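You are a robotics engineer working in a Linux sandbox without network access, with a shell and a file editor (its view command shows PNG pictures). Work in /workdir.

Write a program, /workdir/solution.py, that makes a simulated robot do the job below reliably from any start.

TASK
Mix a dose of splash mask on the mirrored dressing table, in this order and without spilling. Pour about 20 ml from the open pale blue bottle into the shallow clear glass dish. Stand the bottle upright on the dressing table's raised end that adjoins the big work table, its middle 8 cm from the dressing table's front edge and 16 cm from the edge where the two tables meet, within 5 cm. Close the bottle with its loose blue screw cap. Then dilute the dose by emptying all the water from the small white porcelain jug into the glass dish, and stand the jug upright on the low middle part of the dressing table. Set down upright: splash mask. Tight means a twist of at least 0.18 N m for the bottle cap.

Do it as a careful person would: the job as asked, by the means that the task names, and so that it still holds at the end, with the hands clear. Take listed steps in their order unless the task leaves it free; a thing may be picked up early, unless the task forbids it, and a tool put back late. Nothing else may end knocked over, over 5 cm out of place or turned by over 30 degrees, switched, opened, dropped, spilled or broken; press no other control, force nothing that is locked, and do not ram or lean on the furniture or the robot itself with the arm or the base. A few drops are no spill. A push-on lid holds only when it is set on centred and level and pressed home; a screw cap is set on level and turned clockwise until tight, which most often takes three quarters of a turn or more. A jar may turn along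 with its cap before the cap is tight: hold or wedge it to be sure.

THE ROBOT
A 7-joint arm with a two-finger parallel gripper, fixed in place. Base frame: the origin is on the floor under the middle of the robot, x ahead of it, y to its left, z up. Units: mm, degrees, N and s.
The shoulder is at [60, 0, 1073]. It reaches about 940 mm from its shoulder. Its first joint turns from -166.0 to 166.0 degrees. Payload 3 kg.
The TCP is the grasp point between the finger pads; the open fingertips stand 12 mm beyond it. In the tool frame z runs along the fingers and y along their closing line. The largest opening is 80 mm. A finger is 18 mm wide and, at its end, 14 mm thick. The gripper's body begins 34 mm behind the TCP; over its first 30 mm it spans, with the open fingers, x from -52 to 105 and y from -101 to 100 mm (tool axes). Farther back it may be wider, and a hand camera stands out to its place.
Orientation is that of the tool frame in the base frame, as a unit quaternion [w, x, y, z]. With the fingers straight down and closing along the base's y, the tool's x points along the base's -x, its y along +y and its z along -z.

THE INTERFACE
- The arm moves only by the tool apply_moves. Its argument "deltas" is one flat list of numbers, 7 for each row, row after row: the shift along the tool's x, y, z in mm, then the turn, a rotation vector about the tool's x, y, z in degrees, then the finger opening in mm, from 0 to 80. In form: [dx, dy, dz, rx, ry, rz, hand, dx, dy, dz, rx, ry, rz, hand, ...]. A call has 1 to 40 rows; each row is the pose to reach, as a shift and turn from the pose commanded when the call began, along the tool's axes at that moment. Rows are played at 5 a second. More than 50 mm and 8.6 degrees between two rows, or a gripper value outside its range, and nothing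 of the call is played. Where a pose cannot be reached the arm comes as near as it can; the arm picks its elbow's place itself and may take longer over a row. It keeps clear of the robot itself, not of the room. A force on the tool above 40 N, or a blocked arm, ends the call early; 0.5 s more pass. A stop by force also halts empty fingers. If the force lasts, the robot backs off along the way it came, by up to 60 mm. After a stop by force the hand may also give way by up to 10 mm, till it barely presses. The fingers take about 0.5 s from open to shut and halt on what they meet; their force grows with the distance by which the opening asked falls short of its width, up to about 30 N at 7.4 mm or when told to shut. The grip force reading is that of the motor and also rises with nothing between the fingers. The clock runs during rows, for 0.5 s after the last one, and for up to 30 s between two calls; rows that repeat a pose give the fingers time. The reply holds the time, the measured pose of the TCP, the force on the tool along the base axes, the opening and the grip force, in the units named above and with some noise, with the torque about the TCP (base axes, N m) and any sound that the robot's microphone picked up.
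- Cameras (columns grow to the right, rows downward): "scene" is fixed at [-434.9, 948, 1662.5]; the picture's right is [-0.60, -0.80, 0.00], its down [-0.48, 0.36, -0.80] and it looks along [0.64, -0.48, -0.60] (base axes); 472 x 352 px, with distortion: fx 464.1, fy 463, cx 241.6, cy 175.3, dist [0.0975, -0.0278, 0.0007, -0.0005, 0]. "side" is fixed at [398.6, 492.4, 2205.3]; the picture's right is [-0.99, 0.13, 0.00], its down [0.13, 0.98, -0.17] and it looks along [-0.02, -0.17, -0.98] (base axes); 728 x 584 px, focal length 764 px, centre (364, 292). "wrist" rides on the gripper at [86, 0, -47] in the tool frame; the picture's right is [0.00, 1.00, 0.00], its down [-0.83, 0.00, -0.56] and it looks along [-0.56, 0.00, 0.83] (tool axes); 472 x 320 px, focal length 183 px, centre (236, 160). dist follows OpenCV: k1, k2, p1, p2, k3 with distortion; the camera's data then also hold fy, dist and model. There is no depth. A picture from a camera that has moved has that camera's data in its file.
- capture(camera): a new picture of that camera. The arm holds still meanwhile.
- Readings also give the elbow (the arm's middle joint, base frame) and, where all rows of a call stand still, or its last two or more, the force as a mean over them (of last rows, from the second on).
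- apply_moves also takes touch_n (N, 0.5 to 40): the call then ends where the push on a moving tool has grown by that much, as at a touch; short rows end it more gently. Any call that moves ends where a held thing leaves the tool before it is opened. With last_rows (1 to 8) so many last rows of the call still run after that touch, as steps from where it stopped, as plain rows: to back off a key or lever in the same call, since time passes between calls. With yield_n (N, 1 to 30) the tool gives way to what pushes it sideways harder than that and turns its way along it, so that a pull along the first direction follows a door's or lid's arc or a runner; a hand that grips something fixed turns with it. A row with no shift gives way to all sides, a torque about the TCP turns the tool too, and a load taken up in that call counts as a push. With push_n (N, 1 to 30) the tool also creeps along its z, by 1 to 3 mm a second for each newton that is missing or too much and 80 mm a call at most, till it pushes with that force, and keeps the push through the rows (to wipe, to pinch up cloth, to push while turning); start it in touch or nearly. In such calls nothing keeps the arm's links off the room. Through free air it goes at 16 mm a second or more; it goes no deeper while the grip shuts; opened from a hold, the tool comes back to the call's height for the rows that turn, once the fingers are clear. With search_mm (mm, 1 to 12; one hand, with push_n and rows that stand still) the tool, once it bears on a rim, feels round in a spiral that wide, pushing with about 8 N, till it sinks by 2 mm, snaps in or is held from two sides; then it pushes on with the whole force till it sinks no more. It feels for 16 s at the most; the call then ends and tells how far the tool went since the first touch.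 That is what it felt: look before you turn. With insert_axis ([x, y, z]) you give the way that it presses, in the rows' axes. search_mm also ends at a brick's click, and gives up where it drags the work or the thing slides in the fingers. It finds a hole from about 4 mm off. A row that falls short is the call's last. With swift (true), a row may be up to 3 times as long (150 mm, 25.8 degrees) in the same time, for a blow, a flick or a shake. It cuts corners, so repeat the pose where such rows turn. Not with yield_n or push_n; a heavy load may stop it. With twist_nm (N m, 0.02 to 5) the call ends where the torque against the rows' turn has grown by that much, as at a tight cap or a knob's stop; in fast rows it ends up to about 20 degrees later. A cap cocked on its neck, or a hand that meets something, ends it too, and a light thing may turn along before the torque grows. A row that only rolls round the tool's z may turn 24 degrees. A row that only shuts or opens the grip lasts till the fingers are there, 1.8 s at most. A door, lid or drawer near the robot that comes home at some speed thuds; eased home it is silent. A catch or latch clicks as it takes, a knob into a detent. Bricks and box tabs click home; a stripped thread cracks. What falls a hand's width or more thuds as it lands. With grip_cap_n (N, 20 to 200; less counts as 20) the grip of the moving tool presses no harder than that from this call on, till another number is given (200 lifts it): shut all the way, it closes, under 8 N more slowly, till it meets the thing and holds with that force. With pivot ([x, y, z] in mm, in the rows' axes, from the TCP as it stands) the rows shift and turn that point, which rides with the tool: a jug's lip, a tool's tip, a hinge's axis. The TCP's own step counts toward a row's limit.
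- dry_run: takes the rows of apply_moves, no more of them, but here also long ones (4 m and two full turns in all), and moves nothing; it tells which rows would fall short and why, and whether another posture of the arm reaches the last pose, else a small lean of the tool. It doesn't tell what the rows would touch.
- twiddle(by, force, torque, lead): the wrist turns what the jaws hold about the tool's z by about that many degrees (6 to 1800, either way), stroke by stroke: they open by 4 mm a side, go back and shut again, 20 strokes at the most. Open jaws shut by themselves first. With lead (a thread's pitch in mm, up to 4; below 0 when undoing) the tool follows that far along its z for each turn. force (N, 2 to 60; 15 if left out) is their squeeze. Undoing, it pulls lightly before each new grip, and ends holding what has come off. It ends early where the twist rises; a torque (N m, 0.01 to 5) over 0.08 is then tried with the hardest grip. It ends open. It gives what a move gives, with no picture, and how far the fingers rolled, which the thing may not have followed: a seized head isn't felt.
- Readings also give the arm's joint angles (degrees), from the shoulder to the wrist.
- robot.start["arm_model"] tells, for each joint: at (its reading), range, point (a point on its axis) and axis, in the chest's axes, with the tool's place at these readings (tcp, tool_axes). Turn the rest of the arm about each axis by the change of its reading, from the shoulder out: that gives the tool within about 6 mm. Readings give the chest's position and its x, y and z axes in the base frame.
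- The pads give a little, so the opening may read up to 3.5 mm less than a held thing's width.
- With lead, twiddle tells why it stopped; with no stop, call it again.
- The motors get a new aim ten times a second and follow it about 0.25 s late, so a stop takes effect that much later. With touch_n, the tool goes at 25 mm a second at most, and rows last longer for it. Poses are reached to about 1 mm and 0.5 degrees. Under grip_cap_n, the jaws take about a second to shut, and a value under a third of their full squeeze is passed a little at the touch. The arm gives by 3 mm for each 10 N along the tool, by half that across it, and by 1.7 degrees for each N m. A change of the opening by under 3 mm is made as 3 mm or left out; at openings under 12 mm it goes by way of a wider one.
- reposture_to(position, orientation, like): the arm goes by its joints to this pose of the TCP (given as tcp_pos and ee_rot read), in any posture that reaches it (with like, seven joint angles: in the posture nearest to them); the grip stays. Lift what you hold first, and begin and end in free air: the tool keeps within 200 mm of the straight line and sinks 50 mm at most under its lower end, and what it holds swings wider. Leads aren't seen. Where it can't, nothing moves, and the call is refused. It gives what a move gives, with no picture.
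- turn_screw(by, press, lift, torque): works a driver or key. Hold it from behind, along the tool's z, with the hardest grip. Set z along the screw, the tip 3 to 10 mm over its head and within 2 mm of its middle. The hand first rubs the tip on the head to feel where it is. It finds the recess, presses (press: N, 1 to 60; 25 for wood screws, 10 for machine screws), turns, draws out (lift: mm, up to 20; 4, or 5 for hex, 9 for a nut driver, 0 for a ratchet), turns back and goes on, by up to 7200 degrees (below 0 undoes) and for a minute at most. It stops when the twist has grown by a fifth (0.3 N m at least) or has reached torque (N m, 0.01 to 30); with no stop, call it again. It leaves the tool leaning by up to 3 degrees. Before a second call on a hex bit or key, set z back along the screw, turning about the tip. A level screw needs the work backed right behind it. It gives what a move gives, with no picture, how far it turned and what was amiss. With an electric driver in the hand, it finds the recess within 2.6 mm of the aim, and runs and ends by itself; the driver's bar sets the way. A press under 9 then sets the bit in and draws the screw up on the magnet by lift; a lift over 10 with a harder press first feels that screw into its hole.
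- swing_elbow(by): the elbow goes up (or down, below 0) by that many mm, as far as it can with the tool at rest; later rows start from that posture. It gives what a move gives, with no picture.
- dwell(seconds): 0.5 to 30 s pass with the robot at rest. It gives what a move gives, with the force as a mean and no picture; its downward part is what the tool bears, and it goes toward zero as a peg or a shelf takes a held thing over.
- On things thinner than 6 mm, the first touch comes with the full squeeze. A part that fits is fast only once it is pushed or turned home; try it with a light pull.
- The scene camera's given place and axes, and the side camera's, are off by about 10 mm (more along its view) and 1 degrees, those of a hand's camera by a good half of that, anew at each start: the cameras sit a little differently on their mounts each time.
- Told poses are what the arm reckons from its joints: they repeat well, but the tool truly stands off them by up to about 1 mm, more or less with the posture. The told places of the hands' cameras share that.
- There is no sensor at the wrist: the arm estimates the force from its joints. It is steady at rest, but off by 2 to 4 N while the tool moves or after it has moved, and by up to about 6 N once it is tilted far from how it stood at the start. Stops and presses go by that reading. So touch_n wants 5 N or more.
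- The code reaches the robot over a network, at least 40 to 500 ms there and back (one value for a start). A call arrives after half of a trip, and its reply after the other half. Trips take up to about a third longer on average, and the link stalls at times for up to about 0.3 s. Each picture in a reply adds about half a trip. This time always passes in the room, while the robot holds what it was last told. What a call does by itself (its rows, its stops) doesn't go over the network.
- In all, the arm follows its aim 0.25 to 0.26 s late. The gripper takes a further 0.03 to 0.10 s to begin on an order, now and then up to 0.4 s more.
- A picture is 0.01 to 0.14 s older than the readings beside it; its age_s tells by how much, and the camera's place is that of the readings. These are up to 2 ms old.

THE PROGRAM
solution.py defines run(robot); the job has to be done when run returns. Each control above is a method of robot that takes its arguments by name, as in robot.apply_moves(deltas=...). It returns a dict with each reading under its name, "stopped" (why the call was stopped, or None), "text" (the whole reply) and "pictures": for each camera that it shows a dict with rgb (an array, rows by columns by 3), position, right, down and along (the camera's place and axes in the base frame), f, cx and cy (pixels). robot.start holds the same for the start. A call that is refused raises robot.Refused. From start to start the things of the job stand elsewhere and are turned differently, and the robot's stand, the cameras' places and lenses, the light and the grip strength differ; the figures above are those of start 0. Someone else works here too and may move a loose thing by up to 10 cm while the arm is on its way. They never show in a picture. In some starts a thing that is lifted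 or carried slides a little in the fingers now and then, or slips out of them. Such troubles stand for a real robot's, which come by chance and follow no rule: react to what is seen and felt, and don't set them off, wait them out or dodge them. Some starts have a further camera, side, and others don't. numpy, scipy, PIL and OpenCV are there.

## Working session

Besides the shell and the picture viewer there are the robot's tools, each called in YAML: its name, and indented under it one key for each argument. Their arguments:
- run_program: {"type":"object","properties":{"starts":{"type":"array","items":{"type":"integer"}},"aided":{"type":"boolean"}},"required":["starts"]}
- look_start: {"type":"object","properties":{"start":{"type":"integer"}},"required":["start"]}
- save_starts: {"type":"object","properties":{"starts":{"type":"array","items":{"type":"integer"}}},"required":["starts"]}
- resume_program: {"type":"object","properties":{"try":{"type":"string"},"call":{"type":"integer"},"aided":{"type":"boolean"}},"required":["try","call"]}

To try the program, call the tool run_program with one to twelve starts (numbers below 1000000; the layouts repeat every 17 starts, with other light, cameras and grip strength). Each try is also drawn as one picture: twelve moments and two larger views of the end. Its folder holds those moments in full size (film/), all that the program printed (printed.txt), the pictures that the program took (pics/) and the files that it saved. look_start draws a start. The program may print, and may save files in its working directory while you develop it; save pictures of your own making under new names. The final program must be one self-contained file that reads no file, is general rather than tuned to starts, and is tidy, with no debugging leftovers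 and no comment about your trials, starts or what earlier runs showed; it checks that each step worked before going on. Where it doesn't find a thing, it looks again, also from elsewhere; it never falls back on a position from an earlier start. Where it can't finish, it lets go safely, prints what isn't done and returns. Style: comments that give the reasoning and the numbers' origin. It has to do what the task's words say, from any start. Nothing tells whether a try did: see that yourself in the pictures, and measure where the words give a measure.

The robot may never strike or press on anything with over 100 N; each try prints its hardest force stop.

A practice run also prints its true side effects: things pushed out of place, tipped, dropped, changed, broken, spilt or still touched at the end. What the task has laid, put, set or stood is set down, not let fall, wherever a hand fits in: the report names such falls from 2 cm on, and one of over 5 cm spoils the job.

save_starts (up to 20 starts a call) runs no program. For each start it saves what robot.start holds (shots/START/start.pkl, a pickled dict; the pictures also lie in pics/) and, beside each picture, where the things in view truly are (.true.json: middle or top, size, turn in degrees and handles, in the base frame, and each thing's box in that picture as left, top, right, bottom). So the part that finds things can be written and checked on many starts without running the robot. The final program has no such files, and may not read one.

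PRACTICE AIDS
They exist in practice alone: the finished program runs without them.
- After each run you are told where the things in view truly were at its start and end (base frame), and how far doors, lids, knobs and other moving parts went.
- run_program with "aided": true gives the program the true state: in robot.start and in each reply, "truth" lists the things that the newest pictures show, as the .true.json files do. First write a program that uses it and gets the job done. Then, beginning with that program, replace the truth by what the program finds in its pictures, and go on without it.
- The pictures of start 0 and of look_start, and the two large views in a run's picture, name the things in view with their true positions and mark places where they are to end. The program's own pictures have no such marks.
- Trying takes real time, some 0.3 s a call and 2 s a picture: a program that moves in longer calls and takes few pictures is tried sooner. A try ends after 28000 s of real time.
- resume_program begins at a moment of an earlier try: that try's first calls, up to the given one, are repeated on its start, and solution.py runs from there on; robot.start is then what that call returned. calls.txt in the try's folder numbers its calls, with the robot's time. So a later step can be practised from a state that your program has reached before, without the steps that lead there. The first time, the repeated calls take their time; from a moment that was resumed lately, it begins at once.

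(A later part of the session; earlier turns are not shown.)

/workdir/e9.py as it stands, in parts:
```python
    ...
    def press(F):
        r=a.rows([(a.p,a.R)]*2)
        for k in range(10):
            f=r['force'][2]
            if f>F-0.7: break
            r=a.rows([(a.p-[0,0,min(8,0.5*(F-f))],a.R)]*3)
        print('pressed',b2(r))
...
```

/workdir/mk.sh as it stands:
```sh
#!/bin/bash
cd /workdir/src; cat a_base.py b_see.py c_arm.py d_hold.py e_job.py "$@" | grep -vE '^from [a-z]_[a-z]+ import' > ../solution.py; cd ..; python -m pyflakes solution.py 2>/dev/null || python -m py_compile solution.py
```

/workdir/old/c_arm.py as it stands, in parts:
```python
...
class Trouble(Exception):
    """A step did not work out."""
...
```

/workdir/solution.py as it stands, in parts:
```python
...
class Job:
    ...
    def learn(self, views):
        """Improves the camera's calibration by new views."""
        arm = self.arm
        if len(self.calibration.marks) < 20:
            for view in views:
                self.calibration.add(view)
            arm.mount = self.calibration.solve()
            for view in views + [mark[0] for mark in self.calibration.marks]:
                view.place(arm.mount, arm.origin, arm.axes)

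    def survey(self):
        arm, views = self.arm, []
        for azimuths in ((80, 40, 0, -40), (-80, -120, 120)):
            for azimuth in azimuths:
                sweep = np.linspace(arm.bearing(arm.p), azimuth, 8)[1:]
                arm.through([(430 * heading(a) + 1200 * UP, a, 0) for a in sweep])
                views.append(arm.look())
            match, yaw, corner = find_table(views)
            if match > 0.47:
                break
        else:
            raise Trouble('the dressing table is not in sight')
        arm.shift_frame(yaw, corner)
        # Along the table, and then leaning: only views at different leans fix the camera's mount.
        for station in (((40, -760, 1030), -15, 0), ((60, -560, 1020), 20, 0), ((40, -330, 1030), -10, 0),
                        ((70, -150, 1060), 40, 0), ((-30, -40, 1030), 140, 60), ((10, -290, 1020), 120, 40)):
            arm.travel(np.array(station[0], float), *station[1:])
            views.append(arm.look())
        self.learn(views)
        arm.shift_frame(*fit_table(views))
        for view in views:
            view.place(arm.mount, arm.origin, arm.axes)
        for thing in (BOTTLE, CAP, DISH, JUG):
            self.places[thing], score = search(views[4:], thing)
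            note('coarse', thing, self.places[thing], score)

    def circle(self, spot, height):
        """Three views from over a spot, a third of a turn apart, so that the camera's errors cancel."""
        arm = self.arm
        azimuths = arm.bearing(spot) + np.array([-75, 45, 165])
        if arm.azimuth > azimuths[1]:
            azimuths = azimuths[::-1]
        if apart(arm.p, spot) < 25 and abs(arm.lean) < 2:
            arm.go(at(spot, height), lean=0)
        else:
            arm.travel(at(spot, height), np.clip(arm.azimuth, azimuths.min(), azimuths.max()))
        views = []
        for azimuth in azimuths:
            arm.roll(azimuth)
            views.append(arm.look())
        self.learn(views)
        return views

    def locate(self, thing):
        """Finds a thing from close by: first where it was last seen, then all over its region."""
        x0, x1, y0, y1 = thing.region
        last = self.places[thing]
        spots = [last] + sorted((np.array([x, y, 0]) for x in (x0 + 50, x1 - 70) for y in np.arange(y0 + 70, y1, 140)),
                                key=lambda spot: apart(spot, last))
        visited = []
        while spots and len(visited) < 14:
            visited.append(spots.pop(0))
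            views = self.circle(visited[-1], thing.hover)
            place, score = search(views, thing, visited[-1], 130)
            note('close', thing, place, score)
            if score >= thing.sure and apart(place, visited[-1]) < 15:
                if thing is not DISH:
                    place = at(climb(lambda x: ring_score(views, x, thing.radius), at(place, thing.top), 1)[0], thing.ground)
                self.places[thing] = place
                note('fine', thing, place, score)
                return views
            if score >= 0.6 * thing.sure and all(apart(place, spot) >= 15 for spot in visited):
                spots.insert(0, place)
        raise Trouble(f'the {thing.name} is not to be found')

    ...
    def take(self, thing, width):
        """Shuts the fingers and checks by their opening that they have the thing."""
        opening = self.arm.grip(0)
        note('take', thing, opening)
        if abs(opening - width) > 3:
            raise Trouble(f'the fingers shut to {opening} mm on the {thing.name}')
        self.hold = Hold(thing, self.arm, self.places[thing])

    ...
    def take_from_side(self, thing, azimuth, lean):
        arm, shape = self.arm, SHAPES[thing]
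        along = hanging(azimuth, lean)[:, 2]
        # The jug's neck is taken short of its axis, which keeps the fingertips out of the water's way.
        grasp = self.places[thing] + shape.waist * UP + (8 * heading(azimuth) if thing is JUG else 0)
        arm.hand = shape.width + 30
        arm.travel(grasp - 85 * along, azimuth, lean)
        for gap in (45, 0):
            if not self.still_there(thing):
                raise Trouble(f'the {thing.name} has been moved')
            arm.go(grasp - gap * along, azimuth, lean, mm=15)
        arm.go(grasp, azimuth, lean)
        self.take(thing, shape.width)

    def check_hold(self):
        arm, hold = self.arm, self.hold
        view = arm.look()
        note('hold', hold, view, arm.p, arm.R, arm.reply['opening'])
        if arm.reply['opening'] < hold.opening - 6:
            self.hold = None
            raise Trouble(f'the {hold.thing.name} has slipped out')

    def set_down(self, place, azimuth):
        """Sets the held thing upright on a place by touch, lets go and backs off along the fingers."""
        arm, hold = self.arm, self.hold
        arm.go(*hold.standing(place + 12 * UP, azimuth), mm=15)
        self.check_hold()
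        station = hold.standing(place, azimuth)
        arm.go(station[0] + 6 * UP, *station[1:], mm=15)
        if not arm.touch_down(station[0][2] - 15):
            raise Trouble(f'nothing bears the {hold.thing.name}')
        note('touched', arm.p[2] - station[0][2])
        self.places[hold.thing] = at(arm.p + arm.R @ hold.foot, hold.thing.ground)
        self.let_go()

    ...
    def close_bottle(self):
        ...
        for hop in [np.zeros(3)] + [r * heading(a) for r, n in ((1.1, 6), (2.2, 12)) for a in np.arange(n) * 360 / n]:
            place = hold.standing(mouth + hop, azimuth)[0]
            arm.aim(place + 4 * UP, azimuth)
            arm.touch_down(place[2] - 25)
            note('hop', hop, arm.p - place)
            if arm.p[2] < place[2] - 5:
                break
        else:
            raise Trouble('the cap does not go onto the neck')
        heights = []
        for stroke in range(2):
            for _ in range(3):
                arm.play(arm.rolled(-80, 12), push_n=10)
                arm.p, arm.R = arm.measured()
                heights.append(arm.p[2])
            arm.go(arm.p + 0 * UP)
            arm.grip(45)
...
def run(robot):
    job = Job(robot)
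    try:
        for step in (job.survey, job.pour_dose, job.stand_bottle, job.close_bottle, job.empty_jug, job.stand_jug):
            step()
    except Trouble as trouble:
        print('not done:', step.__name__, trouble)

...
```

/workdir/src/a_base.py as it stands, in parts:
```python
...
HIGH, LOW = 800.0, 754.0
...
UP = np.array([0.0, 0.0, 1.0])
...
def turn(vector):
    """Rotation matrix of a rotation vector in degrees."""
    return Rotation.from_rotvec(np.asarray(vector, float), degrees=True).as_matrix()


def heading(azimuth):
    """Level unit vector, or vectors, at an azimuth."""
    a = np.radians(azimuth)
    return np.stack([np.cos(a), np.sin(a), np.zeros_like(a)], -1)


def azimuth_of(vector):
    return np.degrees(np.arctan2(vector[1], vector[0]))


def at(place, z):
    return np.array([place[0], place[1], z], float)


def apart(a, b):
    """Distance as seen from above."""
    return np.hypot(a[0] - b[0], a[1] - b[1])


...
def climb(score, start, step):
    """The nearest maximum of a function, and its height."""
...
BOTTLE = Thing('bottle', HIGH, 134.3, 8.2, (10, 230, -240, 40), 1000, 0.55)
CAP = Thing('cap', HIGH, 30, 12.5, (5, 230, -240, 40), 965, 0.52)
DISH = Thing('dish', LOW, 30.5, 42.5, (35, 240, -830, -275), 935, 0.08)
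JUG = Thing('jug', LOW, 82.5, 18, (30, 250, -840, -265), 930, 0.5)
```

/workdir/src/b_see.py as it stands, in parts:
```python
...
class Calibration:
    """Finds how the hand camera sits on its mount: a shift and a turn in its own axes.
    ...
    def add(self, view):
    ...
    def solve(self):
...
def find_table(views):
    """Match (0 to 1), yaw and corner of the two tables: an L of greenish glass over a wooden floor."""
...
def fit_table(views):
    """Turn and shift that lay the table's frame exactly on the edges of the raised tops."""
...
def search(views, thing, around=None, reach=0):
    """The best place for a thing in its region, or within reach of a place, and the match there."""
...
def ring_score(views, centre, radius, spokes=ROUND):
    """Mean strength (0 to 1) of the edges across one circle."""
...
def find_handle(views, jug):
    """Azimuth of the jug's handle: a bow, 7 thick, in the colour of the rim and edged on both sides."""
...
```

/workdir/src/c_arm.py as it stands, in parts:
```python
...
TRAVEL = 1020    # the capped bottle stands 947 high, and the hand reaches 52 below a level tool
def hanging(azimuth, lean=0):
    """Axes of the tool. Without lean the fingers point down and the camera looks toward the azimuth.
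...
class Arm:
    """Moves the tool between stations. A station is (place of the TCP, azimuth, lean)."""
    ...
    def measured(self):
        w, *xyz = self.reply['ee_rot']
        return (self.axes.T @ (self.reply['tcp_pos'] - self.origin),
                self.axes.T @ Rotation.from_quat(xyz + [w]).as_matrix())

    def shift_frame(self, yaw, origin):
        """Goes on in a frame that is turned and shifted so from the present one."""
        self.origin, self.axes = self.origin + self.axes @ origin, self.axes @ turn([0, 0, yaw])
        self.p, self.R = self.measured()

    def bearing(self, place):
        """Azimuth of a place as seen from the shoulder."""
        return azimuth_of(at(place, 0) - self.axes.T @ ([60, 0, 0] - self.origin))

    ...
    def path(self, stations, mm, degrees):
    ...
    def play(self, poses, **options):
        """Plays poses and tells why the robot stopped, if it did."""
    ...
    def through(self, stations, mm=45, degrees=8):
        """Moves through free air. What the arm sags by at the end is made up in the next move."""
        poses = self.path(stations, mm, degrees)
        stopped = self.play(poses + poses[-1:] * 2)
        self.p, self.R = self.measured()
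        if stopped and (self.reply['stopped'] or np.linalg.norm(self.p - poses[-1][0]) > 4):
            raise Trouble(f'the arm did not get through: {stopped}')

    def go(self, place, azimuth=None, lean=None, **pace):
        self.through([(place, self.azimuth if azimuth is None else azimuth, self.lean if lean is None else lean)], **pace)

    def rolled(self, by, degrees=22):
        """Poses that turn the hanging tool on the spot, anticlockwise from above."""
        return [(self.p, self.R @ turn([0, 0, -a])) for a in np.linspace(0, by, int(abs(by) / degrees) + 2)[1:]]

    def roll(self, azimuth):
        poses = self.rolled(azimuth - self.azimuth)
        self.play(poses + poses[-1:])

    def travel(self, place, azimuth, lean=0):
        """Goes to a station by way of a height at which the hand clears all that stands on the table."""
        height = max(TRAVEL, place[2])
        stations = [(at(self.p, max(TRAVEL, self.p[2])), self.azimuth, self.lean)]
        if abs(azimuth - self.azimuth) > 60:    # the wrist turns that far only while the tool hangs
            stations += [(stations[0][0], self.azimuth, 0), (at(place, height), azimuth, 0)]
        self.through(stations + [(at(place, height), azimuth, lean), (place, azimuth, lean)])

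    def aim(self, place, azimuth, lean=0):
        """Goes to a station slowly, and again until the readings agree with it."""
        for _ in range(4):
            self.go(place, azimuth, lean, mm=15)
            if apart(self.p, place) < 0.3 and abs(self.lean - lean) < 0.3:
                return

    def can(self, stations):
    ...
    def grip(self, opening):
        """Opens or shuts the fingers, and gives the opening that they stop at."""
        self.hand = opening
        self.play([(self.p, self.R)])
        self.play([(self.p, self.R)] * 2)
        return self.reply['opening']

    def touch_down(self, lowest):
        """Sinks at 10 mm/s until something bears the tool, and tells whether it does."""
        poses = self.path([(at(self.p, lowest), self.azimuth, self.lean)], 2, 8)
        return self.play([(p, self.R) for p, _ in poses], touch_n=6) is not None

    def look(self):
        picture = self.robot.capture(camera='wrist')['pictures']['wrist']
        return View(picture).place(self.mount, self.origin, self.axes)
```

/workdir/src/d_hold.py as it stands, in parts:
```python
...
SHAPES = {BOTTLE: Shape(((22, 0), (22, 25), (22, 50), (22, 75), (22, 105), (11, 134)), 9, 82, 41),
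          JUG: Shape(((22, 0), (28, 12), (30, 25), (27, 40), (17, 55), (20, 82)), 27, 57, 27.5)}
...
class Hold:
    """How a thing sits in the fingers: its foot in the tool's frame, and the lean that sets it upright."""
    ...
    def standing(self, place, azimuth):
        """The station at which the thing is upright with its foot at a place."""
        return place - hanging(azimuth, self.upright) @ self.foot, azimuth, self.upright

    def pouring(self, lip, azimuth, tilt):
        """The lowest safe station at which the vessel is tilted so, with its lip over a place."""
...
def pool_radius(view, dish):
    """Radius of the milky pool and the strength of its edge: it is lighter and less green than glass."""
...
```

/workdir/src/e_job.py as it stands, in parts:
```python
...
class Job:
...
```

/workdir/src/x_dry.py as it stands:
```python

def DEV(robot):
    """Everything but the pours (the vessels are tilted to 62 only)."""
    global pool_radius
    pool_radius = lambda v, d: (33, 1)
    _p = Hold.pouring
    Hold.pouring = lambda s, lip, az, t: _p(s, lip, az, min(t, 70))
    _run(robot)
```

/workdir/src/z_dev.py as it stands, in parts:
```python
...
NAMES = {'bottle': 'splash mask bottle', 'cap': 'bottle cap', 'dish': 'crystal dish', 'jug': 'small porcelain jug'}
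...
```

run_program:
  starts: [4]
  aided: true

```text
start 4: the program ran to its end; ended at 76 s after 64 calls; force stops 0; side effects: none; picture: runs/024_start4/film.png
truly, at the start (base frame, mm): splash mask bottle middle [735.0, 230.0, 867.0], turned -150.0 degrees; crystal dish middle [632.0, 94.0, 770.0], turned -158.0 degrees; dressing table book end top [650.0, 300.0, 800.0], turned 180.0 degrees; small porcelain jug middle [629.0, -320.0, 795.0], turned -108.0 degrees; dressing table top top [760.0, -130.0, 754.0], turned 180.0 degrees; bottle cap middle [640.0, 350.0, 815.0], turned 180.0 degrees; bamboo stirrer middle [591.0, 510.0, 803.0], turned 3.0 degrees; mask brush middle [580.0, 565.0, 804.0], turned -4.0 degrees; jar lid middle [715.0, 490.0, 839.0], turned -90.0 degrees; clay mask jar middle [715.0, 490.0, 821.0], turned -90.0 degrees; jar lid middle [766.0, 268.0, 829.0], turned -90.0 degrees; small glass jar middle [766.0, 268.0, 816.0], turned -90.0 degrees
truly, at the end (base frame, mm): splash mask bottle middle [735.0, 230.0, 867.0], turned -150.0 degrees; crystal dish middle [632.0, 94.0, 770.0], turned -158.0 degrees; dressing table book end top [650.0, 300.0, 800.0], turned 180.0 degrees; small porcelain jug middle [629.0, -320.0, 795.0], turned -108.0 degrees; dressing table top top [760.0, -130.0, 754.0], turned 180.0 degrees; bamboo stirrer middle [591.0, 510.0, 803.0], turned 3.0 degrees; bottle cap middle [640.0, 350.0, 815.0], turned 180.0 degrees; mask brush middle [580.0, 565.0, 804.0], turned -4.0 degrees; jar lid middle [715.0, 490.0, 839.0], turned -90.0 degrees; clay mask jar middle [715.0, 490.0, 821.0], turned -90.0 degrees; dressing table top left drawer middle [707.0, 297.0, 689.0], slid to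 0.0 (shut 0.0, open 273.0); jar lid middle [766.0, 268.0, 829.0], turned -90.0 degrees; lower mask half middle [564.0, 750.0, 805.0], its own corners [[522.0, 804.0, 804.0], [522.0, 696.0, 804.0], [603.0, 643.0, 804.0], [603.0, 856.0, 804.0]], 100% lying open; white tray middle [635.0, 750.0, 806.0], turned 180.0 degrees
truly, parts that move: dressing table top left drawer slides from 0 (shut) to 273 (open) mm: 0 at the start, 0 to 0 on the way, 0 at the end; dressing table second left drawer slides from 0 (shut) to 273 (open) mm: 0 at the start, 0 to 0 on the way, 0 at the end
80 [[ -0.1    0.4    0.     0.    -0.3   -1.5   -5.4   -8.4  -11.2  -14.1  -16.9  -19.5  -22.5 ]
 [  0.03  -0.04  -0.13  -0.03   0.1    0.11   0.33   0.5    0.62   0.8    0.96   1.1    1.22]
 [  0.43   0.43   0.43   0.43   0.43   0.51   0.76   1.08   1.24   1.49   1.81   1.97   2.13]]
100 [[  1.1    1.2    1.1    1.1    0.4   -1.8   -4.6   -7.3   -9.5  -11.8  -14.4  -16.9  -19.6  -22.  ]
 [  0.16   0.21  -0.01   0.11   0.18   0.07  -0.06  -0.18  -0.27  -0.4   -0.51  -0.63  -0.81  -0.95]
 [  0.3    0.3    0.3    0.3    0.3    0.14  -0.34  -0.51  -0.67  -0.99  -1.24  -1.49  -1.81  -1.97]]
80 [[ -0.9   -0.8   -1.1   -1.    -1.1   -3.4   -6.1   -8.8  -11.3  -14.   -16.7  -19.3  -22.1 ]
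 [  0.18   0.12   0.1    0.08   0.02   0.13   0.3    0.44   0.58   0.72   0.87   1.     1.16]
 [  0.18   0.18   0.18   0.18   0.18   0.34   0.67   0.92   1.08   1.24   1.56   1.81   1.97]]
100 [[ -0.3   -0.3   -0.4   -0.3   -1.5   -4.9   -7.6  -10.1  -12.6  -12.2  -15.2  -17.2  -20.   -22.8 ]
 [  0.13   0.13   0.17   0.09  -0.04  -0.2   -0.32  -0.45  -0.46  -0.43  -0.59  -0.66  -0.76  -1.01]
 [  0.23   0.23   0.3    0.23   0.14  -0.18  -0.51  -0.67  -1.08  -1.08  -1.4   -1.72  -1.89  -2.13]]
```

```bash
cd /workdir && cat > src/x_comp.py <<'E'

def DEV(robot):
    job = Job(robot); arm = job.arm
    def T(n): return SPY.T[NAMES[n]]
    c = np.array(T('bottle')['centre']); az0 = arm.bearing(c) + 60
    arm.hand = 13
    arm.through([(at(c, 1050), az0, 0), (at(c, 970), az0, 0)], mm=25)
    for F in (0, 36, 36, 0):
        c = np.array(T('bottle')['centre'])
        arm.play(arm.path([(at(c, 960), az0, 0), (at(c, 950), az0, 0)], 4, 8))
        if F:
            for _ in range(12):
                arm.play([(arm.p, arm.R)] * 3); push = arm.reply['force'][2]
                if push > F - 1.2: break
                arm.play([(arm.p - max(1.1, min(7, 0.42 * (F - push))) * UP, arm.R)])
        for sign in (1, -1, 1, -1):
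            D = []; y0 = T('bottle')['yaw']
            for k in range(22):
                s = arm.play([(arm.p, arm.R @ turn([0, 0, 3 * sign]))]); r = arm.reply
                lag = Rotation.from_matrix(arm.measured()[1].T @ arm.R).as_rotvec(degrees=True)
                D.append([r['ft_torque'][2], lag[2], *r['force'], r['tcp_pos'][2]])
                if s: print('stop', s[:60]); break
            print(F, sign, np.array(D)[2:].mean(0).round(3), T('bottle')['yaw'] - y0, T('bottle')['tilt'])
        arm.play(arm.path([(at(arm.p, 960), az0, 0)], 3, 4))
np.set_printoptions(suppress=True, linewidth=200)
E
./mk.sh z_dev.py x_comp.py
```

```text
(no output)
```

run_program:
  starts: [4]
  aided: true

```text
start 4: the program ran to its end; ended at 352 s after 383 calls; force stops 0; side effects: none; picture: runs/025_start4/film.png
truly, at the start (base frame, mm): splash mask bottle middle [735.0, 230.0, 867.0], turned -150.0 degrees; crystal dish middle [632.0, 94.0, 770.0], turned -158.0 degrees; dressing table book end top [650.0, 300.0, 800.0], turned 180.0 degrees; small porcelain jug middle [629.0, -320.0, 795.0], turned -108.0 degrees; dressing table top top [760.0, -130.0, 754.0], turned 180.0 degrees; bottle cap middle [640.0, 350.0, 815.0], turned 180.0 degrees; bamboo stirrer middle [591.0, 510.0, 803.0], turned 3.0 degrees; mask brush middle [580.0, 565.0, 804.0], turned -4.0 degrees; jar lid middle [715.0, 490.0, 839.0], turned -90.0 degrees; clay mask jar middle [715.0, 490.0, 821.0], turned -90.0 degrees; jar lid middle [766.0, 268.0, 829.0], turned -90.0 degrees; small glass jar middle [766.0, 268.0, 816.0], turned -90.0 degrees
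truly, at the end (base frame, mm): splash mask bottle middle [733.0, 240.0, 867.0], turned -132.0 degrees; crystal dish middle [632.0, 94.0, 770.0], turned -158.0 degrees; dressing table book end top [650.0, 300.0, 800.0], turned 180.0 degrees; small porcelain jug middle [629.0, -320.0, 795.0], turned -108.0 degrees; dressing table top top [760.0, -130.0, 754.0], turned 180.0 degrees; jar lid middle [767.0, 269.0, 829.0], turned -91.0 degrees; small glass jar middle [767.0, 269.0, 816.0], turned -91.0 degrees; book cover middle [888.0, 289.0, 886.0], turned to -0.0 degrees (shut 0.0, open 175.0); black hardback book middle [886.0, 289.0, 878.0], turned 180.0 degrees; green hardback book middle [886.0, 303.0, 852.0], turned -180.0 degrees; bottle cap middle [640.0, 350.0, 815.0], turned 180.0 degrees; gold bead bracelet middle [859.0, 123.0, 839.0], turned -140.0 degrees; beige paperback book middle [887.0, 304.0, 825.0], turned 179.0 degrees; white paperback book middle [882.0, 306.0, 809.0], turned -179.0 degrees; pearl bracelet middle [859.0, 123.0, 805.0], turned -160.0 degrees; jewelry box top drawer middle [884.0, 100.0, 837.0], slid to 0.0 (shut 0.0, open 95.0)
truly, parts that move: book cover turns from 0 (shut) to 175 (open) degrees: -0 at the start, -0 to -0 on the way, -0 at the end; jewelry box top drawer slides from 0 (shut) to 95 (open) mm: 0 at the start, 0 to 0 on the way, 0 at the end
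0 1 [  0.107   0.006   0.46   -0.22    0.98  950.46 ] 0.0 0
0 -1 [  0.133   0.02    0.425  -0.015   0.62  950.36 ] 0.0 0
0 1 [  0.126  -0.022   0.6    -0.02    0.715 950.535] 0.0 0
0 -1 [  0.135  -0.008   0.67   -0.23    0.785 950.225] 0.0 0
36 1 [  0.126   0.158  -3.205  -3.075  34.065 946.495] -7.0 2
36 -1 [ -0.003  -0.091  -0.83    0.725  33.61  946.235] 5.0 0
36 1 [  0.149   0.182  -1.325  -1.51   34.075 946.185] -4.0 1
36 -1 [  0.077  -0.127   1.215   1.89   33.625 946.33 ] 8.0 1
36 1 [  0.198   0.139  -2.785  -3.58   35.2   946.365] -6.0 2
36 -1 [  0.154  -0.142   0.505   0.67   34.    946.305] 7.0 1
36 1 [  0.174   0.153  -0.115  -2.055  34.42  946.27 ] -5.0 1
36 -1 [  0.085  -0.138   1.485   1.67   33.88  946.3  ] 20.0 1
0 1 [  0.102   0.013   0.43   -0.125   0.605 950.575] 0.0 0
0 -1 [  0.112   0.07    0.635   0.195   0.89  950.28 ] 0.0 0
0 1 [  0.098  -0.015   0.445   0.185   0.495 950.39 ] 0.0 0
0 -1 [  0.103   0.021   0.235   0.01    0.605 950.245] 0.0 0
```

```bash
cd /workdir && cat > src/x_comp.py <<'E'

def DEV(robot):
    job = Job(robot); arm = job.arm
    arm.hand = 45; arm.play([(arm.p, arm.R)])
    arm.play([(arm.p + 20 * UP, arm.R), (arm.p + 40 * UP, arm.R)] + [(arm.p + 45 * UP, arm.R)] * 3); arm.p, arm.R = arm.measured()
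    az0 = arm.bearing(arm.p) + 100; out = []
    def T(n): return SPY.T[NAMES[n]]
    def rel(): return (T('cap')['yaw'] - T('bottle')['yaw'] + 180) % 360 - 180
    for F, mode in ((38, 'tight'), (26, 'alt'), (0, 'alt'), (13, 'alt')):
        c = np.array(T('cap')['centre']); arm.hand = 45
        arm.play(arm.path([(at(c, 975), arm.azimuth, 0)], 20, 8)); arm.roll(az0)
        arm.grip(15); arm.play(arm.path([(at(c, 963), az0, 0)], 4, 8))
        if F:
            for _ in range(12):
                arm.play([(arm.p, arm.R)] * 3); push = arm.reply['force'][2]
                if push > F - 1.2: break
                arm.play([(arm.p - max(1.1, min(7, 0.42 * (F - push))) * UP, arm.R)])
        if mode == 'tight':
            print(arm.play(arm.rolled(-90, 3)), rel())
        else:
            D = []
            for k in range(120):
                sign = 1 - 2 * (k % 2); y0 = T('bottle')['yaw']
                s = arm.play([(arm.p, arm.R @ turn([0, 0, 4 * sign]))]); r = arm.reply
                lag = Rotation.from_matrix(arm.measured()[1].T @ arm.R).as_rotvec(degrees=True)
                D.append([r['ft_torque'][2], lag[2], *r['force'], T('bottle')['yaw'] - y0])
                if s: print('stop', s[:60]); break
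            D = np.array(D)
            print(F, D.mean(0).round(2), 'half diff', ((D[2::2].mean(0) - D[3::2].mean(0)) / 2).round(3), 'sd', D[2::2].std(0).round(2), rel())
            arm.play([(arm.p, arm.R @ turn([0, 0, 4]))]); W = []
            for k in range(8):
                r = arm.reply; W.append((r['ft_torque'][2], Rotation.from_matrix(arm.measured()[1].T @ arm.R).as_rotvec(degrees=True)[2]))
                arm.reply = robot.dwell(seconds=0.5 + k)
            print(np.array(W).T.round(2))
        arm.play(arm.path([(at(arm.p, 975), arm.azimuth, 0)], 4, 8))
np.set_printoptions(suppress=True, linewidth=200)
E
./mk.sh z_dev.py x_comp.py
```

```text
(no output)
```

resume_program:
  try: "020_start4"
  call: 113
  aided: true

```text
start 4: the program ran to its end; ended at 675 s after 437 calls; force stops 0; side effects: none; picture: runs/026_start4/film.png
truly, at the start (base frame, mm): splash mask bottle middle [735.0, 230.0, 867.0], turned -150.0 degrees; crystal dish middle [632.0, 94.0, 770.0], turned -158.0 degrees; dressing table book end top [650.0, 300.0, 800.0], turned 180.0 degrees; small porcelain jug middle [629.0, -320.0, 795.0], turned -108.0 degrees; dressing table top top [760.0, -130.0, 754.0], turned 180.0 degrees; bottle cap middle [640.0, 350.0, 815.0], turned 180.0 degrees; bamboo stirrer middle [591.0, 510.0, 803.0], turned 3.0 degrees; mask brush middle [580.0, 565.0, 804.0], turned -4.0 degrees; jar lid middle [715.0, 490.0, 839.0], turned -90.0 degrees; clay mask jar middle [715.0, 490.0, 821.0], turned -90.0 degrees; jar lid middle [766.0, 268.0, 829.0], turned -90.0 degrees; small glass jar middle [766.0, 268.0, 816.0], turned -90.0 degrees
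truly, at the end (base frame, mm): splash mask bottle middle [652.0, 262.0, 867.0], turned -30.0 degrees; crystal dish middle [632.0, 94.0, 770.0], turned -158.0 degrees; small porcelain jug middle [629.0, -320.0, 795.0], turned -108.0 degrees; dressing table top top [760.0, -130.0, 754.0], turned 180.0 degrees; bottle cap middle [652.0, 262.0, 932.0], turned -107.0 degrees; jar lid middle [766.0, 268.0, 829.0], turned -90.0 degrees; small glass jar middle [766.0, 268.0, 816.0], turned -90.0 degrees; book cover middle [888.0, 289.0, 886.0], turned to -0.0 degrees (shut 0.0, open 175.0); black hardback book middle [886.0, 289.0, 878.0], turned 180.0 degrees; green hardback book middle [886.0, 303.0, 852.0], turned -180.0 degrees; jar lid middle [715.0, 490.0, 839.0], turned -90.0 degrees; beige paperback book middle [887.0, 304.0, 825.0], turned 179.0 degrees; gold bead bracelet middle [859.0, 123.0, 839.0], turned -140.0 degrees; clay mask jar middle [715.0, 490.0, 821.0], turned -90.0 degrees; white paperback book middle [882.0, 306.0, 809.0], turned -179.0 degrees; dressing table top left drawer middle [707.0, 297.0, 689.0], slid to 0.0 (shut 0.0, open 273.0)
truly, parts that move: book cover turns from 0 (shut) to 175 (open) degrees: -0 at the start, -0 to -0 on the way, -0 at the end; dressing table top left drawer slides from 0 (shut) to 273 (open) mm: 0 at the start, 0 to 0 on the way, 0 at the end
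None -77.0
26 [ 0.12  0.17  0.55 -0.02 25.04  0.  ] half diff [ 0.092  0.256  0.13  -0.264  0.053 -3.059] sd [0.1  0.12 1.   0.51 0.56 0.22] -77.0
[[0.13 0.06 0.05 0.04 0.06 0.05 0.04 0.05]
 [0.51 0.36 0.26 0.26 0.26 0.26 0.26 0.26]]
0 [ 0.13  0.18  0.72 -0.07  0.79  0.  ] half diff [-0.014  0.001  0.006  0.019  0.025  0.   ] sd [0.1  0.13 0.43 0.48 0.47 0.  ] -77.0
[[0.05 0.12 0.1  0.11 0.12 0.11 0.11 0.11]
 [0.16 0.   0.   0.   0.   0.   0.   0.  ]]
13 [ 0.14  0.19  0.51 -0.14 13.05  0.02] half diff [ 0.031  0.144 -0.041 -0.097  0.095 -3.339] sd [0.1  0.13 0.66 0.61 0.62 0.47] -76.0
[[0.29 0.24 0.23 0.22 0.22 0.26 0.23 0.24]
 [0.36 0.26 0.26 0.26 0.26 0.26 0.26 0.26]]
```

```bash
cd /workdir && grep -l turn_screw runs/*/solution.py; for d in $(grep -l turn_screw runs/*/calls.txt); do echo $d; grep -n turn_screw $d | head -5; cut -c1-600 $(dirname $d)/printed.txt | head -20; done
```

```text
runs/015_start4/solution.py
runs/015_start4/calls.txt
176:176 242.2 s turn_screw
held [650.0, 260.0, 867.0] 156.0 [650.0, 260.0, 932.0] 172.0 rel 16.0 0
clock: 242.2
tcp_pos: [639.7, 259.7, 941.7]
ee_rot: [0.043, -0.652, 0.756, -0.041]
force: [1.5, 0.3, -0.7]
mean force: [0.33, 0.12, 3.42]
ft_torque: [0.1, 0.37, 0.11]
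opening: 25.0
grasp_force: 21.3
joint angles: [20.5, 20.8, 4.4, 112.2, -7.0, 41.2, -52.0]
elbow: [235.1, 72.0, 1339.2]
chest position: [-0.0, 0.1, 1073.1]
chest axes: [[1.0, 0.0, 0.0], [0.0, 1.0, 0.0], [0.0, 0.0, 1.0]]
stops so far: 1, the hardest at 40 N
turned: 0.0
stopped: the bit has found no recess
ts [648.0, 258.0, 869.0] 138.0 [641.0, 259.0, 934.0] 154.0 rel 16.0 7
end [656.0, 257.0, 867.0] 138.0 [656.0, 257.0, 932.0] 154.0 rel 16.0 0
```

```bash
cd /workdir && cp -r src src_v1 && python - <<'E'
import re
s=open('src/c_arm.py').read()
s=s.replace('''        """Moves through free air. What the arm sags by at the end is made up in the next move."""
        poses = self.path(stations, mm, degrees)
        stopped = self.play(poses + poses[-1:] * 2)
        self.p, self.R = self.measured()
        if stopped and (self.reply['stopped'] or np.linalg.norm(self.p - poses[-1][0]) > 4):
            raise Trouble(f'the arm did not get through: {stopped}')
''','''        """Moves through free air, with at most so long a step for each row."""
        poses = self.path(stations, mm, degrees)
        stopped = self.play(poses + poses[-1:] * 2)
        if stopped and (self.reply['stopped'] or np.linalg.norm(self.p - poses[-1][0]) > 4):
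            raise Trouble(f'the arm did not get through: {stopped}')
        self.correct(2, 1)

    def correct(self, mm, degrees):
        """Whether the tool is further off than this. If it is, the next move makes up for it."""
        p, R = self.measured()
        off = apart(p, self.p) > mm or Rotation.from_matrix(R.T @ self.R).magnitude() > np.radians(degrees)
        if off:
            self.p, self.R = p, R
        return off
''')
s=s.replace('''    def rolled(self, by, degrees=22):
        """Poses that turn the hanging tool on the spot, anticlockwise from above."""
        return [(self.p, self.R @ turn([0, 0, -a])) for a in np.linspace(0, by, int(abs(by) / degrees) + 2)[1:]]
''','''    def rolled(self, by, degrees=22, sink=0):
        """Poses that turn the hanging tool on the spot, anticlockwise from above."""
        return [(self.p - part * sink * UP, self.R @ turn([0, 0, -part * by]))
                for part in np.linspace(0, 1, int(abs(by) / degrees) + 2)[1:]]
''')
s=s.replace('''    def aim(self, place, azimuth, lean=0):
        """Goes to a station slowly, and again until the readings agree with it."""
        for _ in range(4):
            self.go(place, azimuth, lean, mm=15)
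            if apart(self.p, place) < 0.3 and abs(self.lean - lean) < 0.3:
                return
''','''    def aim(self, place, azimuth):
        """Comes down on a place until the readings agree with it.

        The arm takes no notice of a step under a millimetre, so each correction starts from above.
        """
        for _ in range(4):
            self.through([(place + 6 * UP, azimuth, 0), (place, azimuth, 0)], mm=15)
            if not self.correct(0.35, 0.5):
                return
''')
s=s.replace('''    def look(self):
        picture = self.robot.capture(camera='wrist')['pictures']['wrist']
''','''    def press(self, newtons):
        """Sinks until the tool bears down so hard. The arm gives by 0.35 to 0.45 mm for each newton."""
        for _ in range(12):
            self.play([(self.p, self.R)] * 3)
            missing = newtons - self.reply['force'][2]
            if missing < 2.5:
                return
            self.play([(self.p - np.clip(0.35 * missing, 1.1, 7) * UP, self.R)])
        raise Trouble('nothing bears the hand')

    def look(self):
        picture = self.robot.capture(camera='wrist')['pictures']['wrist']
''')
open('src/c_arm.py','w').write(s)
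E
cat > src/e_job.py <<'E'
from d_hold import *
# ---------------------------------------------------------------------------------------- the job

GOAL = np.array([80, -160, HIGH])     # from the task: 8 cm from the front edge, 16 cm from the seam
STAGE = np.array([78, -655, LOW])     # free ground on the low part, between the sachet and the incense holder
CLOSED = 947                          # height of the cap's top on the closed bottle; its thread is 4 deep
JUG_SIDE = 100                        # the hand has the jug from this azimuth when it pours


def note(*a, **k):
    pass


class Job:
    def __init__(self, robot):
        self.robot, self.arm = robot, Arm(robot)
        self.calibration = Calibration()
        self.places = {}
        self.hold = None

    # Finding

    def learn(self, views):
        """Improves the camera's calibration by new views."""
        arm = self.arm
        if len(self.calibration.marks) < 20:
            for view in views:
                self.calibration.add(view)
            arm.mount = self.calibration.solve()
            for view in views + [mark[0] for mark in self.calibration.marks]:
                view.place(arm.mount, arm.origin, arm.axes)

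    def survey(self):
        arm, views = self.arm, []
        for azimuths in ((80, 40, 0, -40), (-80, -120, 120)):
            for azimuth in azimuths:
                sweep = np.linspace(arm.bearing(arm.p), azimuth, 8)[1:]
                arm.through([(430 * heading(a) + 1200 * UP, a, 0) for a in sweep])
                views.append(arm.look())
            match, yaw, corner = find_table(views)
            if match > 0.47:
                break
        else:
            raise Trouble('the dressing table is not in sight')
        arm.shift_frame(yaw, corner)
        # Along the table, and then leaning: only views at different leans fix the camera's mount.
        for station in (((40, -760, 1030), -15, 0), ((60, -560, 1020), 20, 0), ((40, -330, 1030), -10, 0),
                        ((70, -150, 1060), 40, 0), ((-30, -40, 1030), 140, 60), ((10, -290, 1020), 120, 40)):
            arm.travel(np.array(station[0], float), *station[1:])
            views.append(arm.look())
        self.learn(views)
        arm.shift_frame(*fit_table(views))
        for view in views:
            view.place(arm.mount, arm.origin, arm.axes)
        for thing in (BOTTLE, CAP, DISH, JUG):
            self.places[thing], score = search(views[4:], thing)
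            note('coarse', thing, self.places[thing], score)

    def circle(self, spot, height):
        """Three views from over a spot, a third of a turn apart, so that the camera's errors cancel."""
        arm = self.arm
        azimuths = arm.bearing(spot) + np.array([-75, 45, 165])
        if arm.azimuth > azimuths[1]:
            azimuths = azimuths[::-1]
        if apart(arm.p, spot) < 25 and abs(arm.lean) < 2:
            arm.go(at(spot, height), lean=0)
        else:
            arm.travel(at(spot, height), np.clip(arm.azimuth, azimuths.min(), azimuths.max()))
        views, tool = [], []
        for azimuth in azimuths:
            arm.roll(azimuth)
            views.append(arm.look())
            tool.append(arm.measured()[0])
        self.learn(views)
        # The camera has circled the tool. Centred on the tool's readings, it finds places in their terms.
        shift = at(np.mean(tool, 0) - np.mean([view.p for view in views], 0), 0)
        for view in views:
            view.p = view.p + shift
        note('shift', shift)
        return views

    def locate(self, thing):
        """Finds a thing from close by: first where it was last seen, then all over its region."""
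        x0, x1, y0, y1 = thing.region
        last = self.places[thing]
        spots = [last] + sorted((np.array([x, y, 0]) for x in (x0 + 50, x1 - 70) for y in np.arange(y0 + 70, y1, 140)),
                                key=lambda spot: apart(spot, last))
        visited = []
        while spots and len(visited) < 14:
            visited.append(spots.pop(0))
            views = self.circle(visited[-1], thing.hover)
            place, score = search(views, thing, visited[-1], 130)
            note('close', thing, place, score)
            if score >= thing.sure and apart(place, visited[-1]) < 15:
                if thing is not DISH:
                    place = at(climb(lambda x: ring_score(views, x, thing.radius), at(place, thing.top), 1)[0], thing.ground)
                self.places[thing] = place
                note('fine', thing, place, score)
                return views
            if score >= 0.6 * thing.sure and all(apart(place, spot) >= 15 for spot in visited):
                spots.insert(0, place)
        raise Trouble(f'the {thing.name} is not to be found')

    def last_look(self, thing):
        """Makes sure that a thing still stands where it was found, before the fingers go round it."""
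        place, score = search([self.arm.look()], thing, self.places[thing], 15)
        note('last', thing, place, score)
        if score < 0.65 * thing.sure or apart(place, self.places[thing]) > 4.5:
            raise Trouble(f'the {thing.name} is no longer where it was')

    # Taking and setting down

    def take(self, thing, width):
        """Shuts the fingers and checks by their opening that they have the thing."""
        opening = self.arm.grip(0)
        note('take', thing, opening)
        if abs(opening - width) > 3:
            raise Trouble(f'the fingers shut to {opening} mm on the {thing.name}')
        self.hold = Hold(thing, self.arm, self.places[thing])
        self.check_hold()

    def take_from_above(self, thing, azimuth, depth, width):
        arm, place = self.arm, self.places[thing]
        arm.hand = width + 26
        arm.roll(azimuth)
        arm.go(at(place, thing.top + 30), azimuth, 0)
        self.last_look(thing)
        arm.aim(at(place, thing.top - depth), azimuth)
        self.take(thing, width)

    def take_from_side(self, thing, azimuth, lean):
        arm, shape = self.arm, SHAPES[thing]
        along = hanging(azimuth, lean)[:, 2]
        # The jug's neck is taken short of its axis, which keeps the fingertips out of the water's way.
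        grasp = self.places[thing] + shape.waist * UP + (8 * heading(azimuth) if thing is JUG else 0)
        arm.hand = shape.width + 30
        arm.travel(grasp - 85 * along, azimuth, lean)
        for gap in (45, 0):
            self.last_look(thing)
            arm.go(grasp - gap * along, azimuth, lean, mm=15)
        self.take(thing, shape.width)

    def check_hold(self):
        arm, hold = self.arm, self.hold
        view = arm.look()
        note('hold', hold, view, *arm.measured(), arm.reply['opening'])
        if arm.reply['opening'] < hold.opening - 6:
            self.hold = None
            raise Trouble(f'the {hold.thing.name} has slipped out')

    def set_down(self, place, azimuth):
        """Sets the held thing upright on a place by touch, lets go and backs off along the fingers."""
        arm, hold = self.arm, self.hold
        arm.go(*hold.standing(place + 12 * UP, azimuth), mm=15)
        self.check_hold()
        station = hold.standing(place, azimuth)
        arm.go(station[0] + 6 * UP, *station[1:], mm=15)
        if not arm.touch_down(station[0][2] - 15):
            raise Trouble(f'nothing bears the {hold.thing.name}')
        note('touched', arm.p[2] - station[0][2])
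        self.places[hold.thing] = at(arm.p + arm.R @ hold.foot, hold.thing.ground)
        self.let_go()

    def let_go(self):
        arm = self.arm
        arm.grip(min(80, max(arm.reply['opening'] + 28, self.hold.opening + 28 if self.hold else 70)))
        self.hold = None
        arm.go(arm.p - 60 * arm.R[:, 2], mm=15)

    def holding(self, thing):
        return self.hold is not None and self.hold.thing is thing

    # The steps

    def fetch_bottle(self):
        if self.holding(BOTTLE):
            return
        self.locate(BOTTLE)
        bottle = self.places[BOTTLE]
        # Near the books the hand has to come more squarely, or its left end would meet them.
        azimuth = np.interp(bottle[0], [185, 205], [150, 165])
        self.take_from_side(BOTTLE, azimuth, 75)
        self.arm.go(*self.hold.standing(bottle + 42 * UP, azimuth), mm=8)
        self.check_hold()

    def pour_dose(self):
        arm = self.arm
        if not self.holding(BOTTLE):
            self.locate(DISH)
        self.fetch_bottle()
        hold = self.hold
        azimuth = 135
        lip = self.places[DISH] + 5 * heading(azimuth)
        stations = [hold.pouring(lip, azimuth, tilt) for tilt in range(0, 51, 10)]
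        arm.through([(at(stations[0][0], arm.p[2]), *stations[0][1:])] + stations[1:], mm=20, degrees=5)
        self.check_hold()
        views = [arm.look()]
        arm.go(*hold.pouring(lip, azimuth, 62), mm=20, degrees=5)
        views.append(arm.look())
        note('dish', DISH, *search(views, DISH, self.places[DISH], 110))
        tilt, ml = 70.0, 0
        while tilt < 110:
            arm.go(*hold.pouring(lip, azimuth, tilt), degrees=1)
            self.robot.dwell(seconds=0.5 if ml == 0 else 1.5)
            view = arm.look()
            radius, strength = pool_radius(view, self.places[DISH])
            ml = np.interp(radius, [24, 27, 30, 33, 36], [3, 7, 15, 25, 37]) if strength > 0.5 else 0
            note('pool', tilt, radius, strength, ml)
            if ml > 18.5:
                break
            tilt += np.clip((20 - ml) / 8, 0.6, 1.5)
        arm.through([hold.pouring(lip, azimuth, t) for t in (tilt - 8, 70, 62)], mm=20, degrees=4)
        note('pool', 62, *pool_radius(arm.look(), self.places[DISH]), 0)
        arm.through([hold.pouring(lip, azimuth, t) for t in range(50, -1, -10)], mm=20, degrees=5)

    def stand_bottle(self):
        self.fetch_bottle()
        arm, hold = self.arm, self.hold
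        self.check_hold()
        arm.go(*hold.standing(at(arm.p + arm.R @ hold.foot, HIGH + 15), 135), mm=15)
        self.set_down(GOAL, 135)

    def put_cap_on(self):
        arm = self.arm
        if not self.holding(CAP):
            self.locate(CAP)
            cap = self.places[CAP]
            # The hand is thinnest opposite the camera, so that side faces the bottle.
            lowest = arm.bearing(cap) - 105
            azimuth = np.clip((azimuth_of(self.places[BOTTLE] - cap) - lowest + 25) % 360 + lowest - 25, lowest, lowest + 300)
            self.take_from_above(CAP, azimuth, 11, 24.8)
        hold = self.hold
        arm.go(at(arm.p, 990), mm=20)
        self.check_hold()
        self.locate(BOTTLE)
        mouth = at(self.places[BOTTLE], BOTTLE.top)
        azimuth = arm.bearing(mouth) + 190
        arm.roll(azimuth)
        self.check_hold()
        for hop in [np.zeros(3)] + [r * heading(a) for r, n in ((1.1, 6), (2.2, 12)) for a in np.arange(n) * 360 / n]:
            place = hold.standing(mouth + hop, azimuth)[0]
            arm.aim(place + 4 * UP, azimuth)
            arm.touch_down(place[2] - 25)
            note('hop', hop, arm.p - place)
            if arm.p[2] < place[2] - 5:
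                break
        else:
            raise Trouble('the cap does not go onto the neck')
        self.places[BOTTLE] = at(arm.p + arm.R @ hold.foot, HIGH)

    def screw_cap(self):
        arm = self.arm
        bottle = self.places[BOTTLE]
        azimuth = arm.bearing(bottle) + 190
        for stroke in range(2):
            arm.press(10)
            arm.play(arm.rolled(-240, 12, sink=2.5))
            arm.go(at(arm.p, arm.measured()[0][2]))
            note('screwed', arm.p[2], arm.reply['force'])
            arm.grip(45)
            self.hold = None
            if stroke == 0:
                arm.roll(azimuth)
                arm.aim(at(bottle, CLOSED - 10), azimuth)
                arm.grip(0)
        arm.go(at(bottle, CLOSED + 28), mm=15)

    def tighten_cap(self):
        arm = self.arm
        bottle = self.places[BOTTLE]
        azimuth = arm.bearing(bottle) + 130
        arm.roll(azimuth)
        arm.grip(15)
        arm.aim(at(bottle, CLOSED + 19), azimuth)
        arm.press(37)
        for _ in range(6):
            stopped = arm.play(arm.rolled(-20, 3, sink=0.3 * (38 - arm.reply['force'][2])))
            note('tighten', arm.reply['force'], arm.measured()[0], stopped)
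            if stopped:
                raise Trouble('the cap is not tight')
        arm.go(at(arm.p, CLOSED + 30), mm=4)
        note('shot', arm.look())

    def fetch_jug(self):
        if self.holding(JUG):
            return
        arm = self.arm
        views = self.locate(JUG)
        jug = self.places[JUG]
        handle = find_handle(views, jug)
        note('handle', handle)
        # The fingers close across the handle's line, with the camera on or opposite the handle's side.
        swing = (JUG_SIDE - handle + 180) % 360 - 180
        middle = arm.bearing(jug) + 45
        start = (handle + swing / 2 - middle + 90) % 180 + middle - 90 - swing / 2
        self.take_from_above(JUG, start, 6.5, 36.5)
        hold = self.hold
        arm.go(*hold.standing(jug + 10 * UP, start), mm=5)
        self.check_hold()
        arm.through([hold.standing(at([70, jug[1]], LOW + 10), start), hold.standing(STAGE + 10 * UP, start),
                     hold.standing(STAGE + 10 * UP, start + swing)], mm=15, degrees=6)
        self.set_down(STAGE, start + swing)
        self.take_from_side(JUG, JUG_SIDE, 78)
        arm.go(*self.hold.standing(self.places[JUG] + 42 * UP, JUG_SIDE), mm=8)
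        self.check_hold()

    def empty_jug(self):
        arm, azimuth = self.arm, JUG_SIDE
        if not self.holding(JUG):
            self.locate(DISH)
        self.fetch_jug()
        hold = self.hold
        dish, ahead = self.places[DISH], -heading(azimuth)
        way_in = [hold.pouring(dish + far * ahead, azimuth, tilt)
                  for tilt, far in ((0, 260), (20, 190), (40, 120), (55, 60), (65, 25))]
        arm.through(way_in, mm=20, degrees=5)
        self.check_hold()
        note('dish', DISH, *search([arm.look()], DISH, self.places[DISH], 110))
        tilts = range(75, 151, 5)
        pour = [hold.pouring(dish + np.interp(tilt, [75, 90, 140], [5, -4, 0]) * ahead, azimuth, tilt) for tilt in tilts]
        for k in range(0, len(pour), 4):
            arm.through(pour[k:k + 4], degrees=1.3)
            self.check_hold()
        self.robot.dwell(seconds=3)
        self.check_hold()
        arm.through(pour[::-2] + way_in[::-1], mm=20, degrees=5)

    def stand_jug(self):
        self.check_hold()
        self.arm.go(*self.hold.standing(STAGE + 42 * UP, JUG_SIDE), mm=20)
        self.set_down(STAGE, JUG_SIDE)
        self.arm.go(at(self.arm.p, TRAVEL))


def run(robot):
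    job = Job(robot)
    for step in (job.survey, job.pour_dose, job.stand_bottle, job.put_cap_on, job.screw_cap, job.tighten_cap,
                 job.empty_jug, job.stand_jug):
        for _ in range(3):
            try:
                step()
                break
            except Trouble as trouble:
                print(step.__name__, trouble)
                note('trouble', str(trouble))
                if not job.hold and job.arm.p[2] < TRAVEL:
                    job.let_go()
        else:
            print('not done:', step.__name__)
            return
E
./mk.sh z_dev.py x_dry.py
```

```text
(no output)
```

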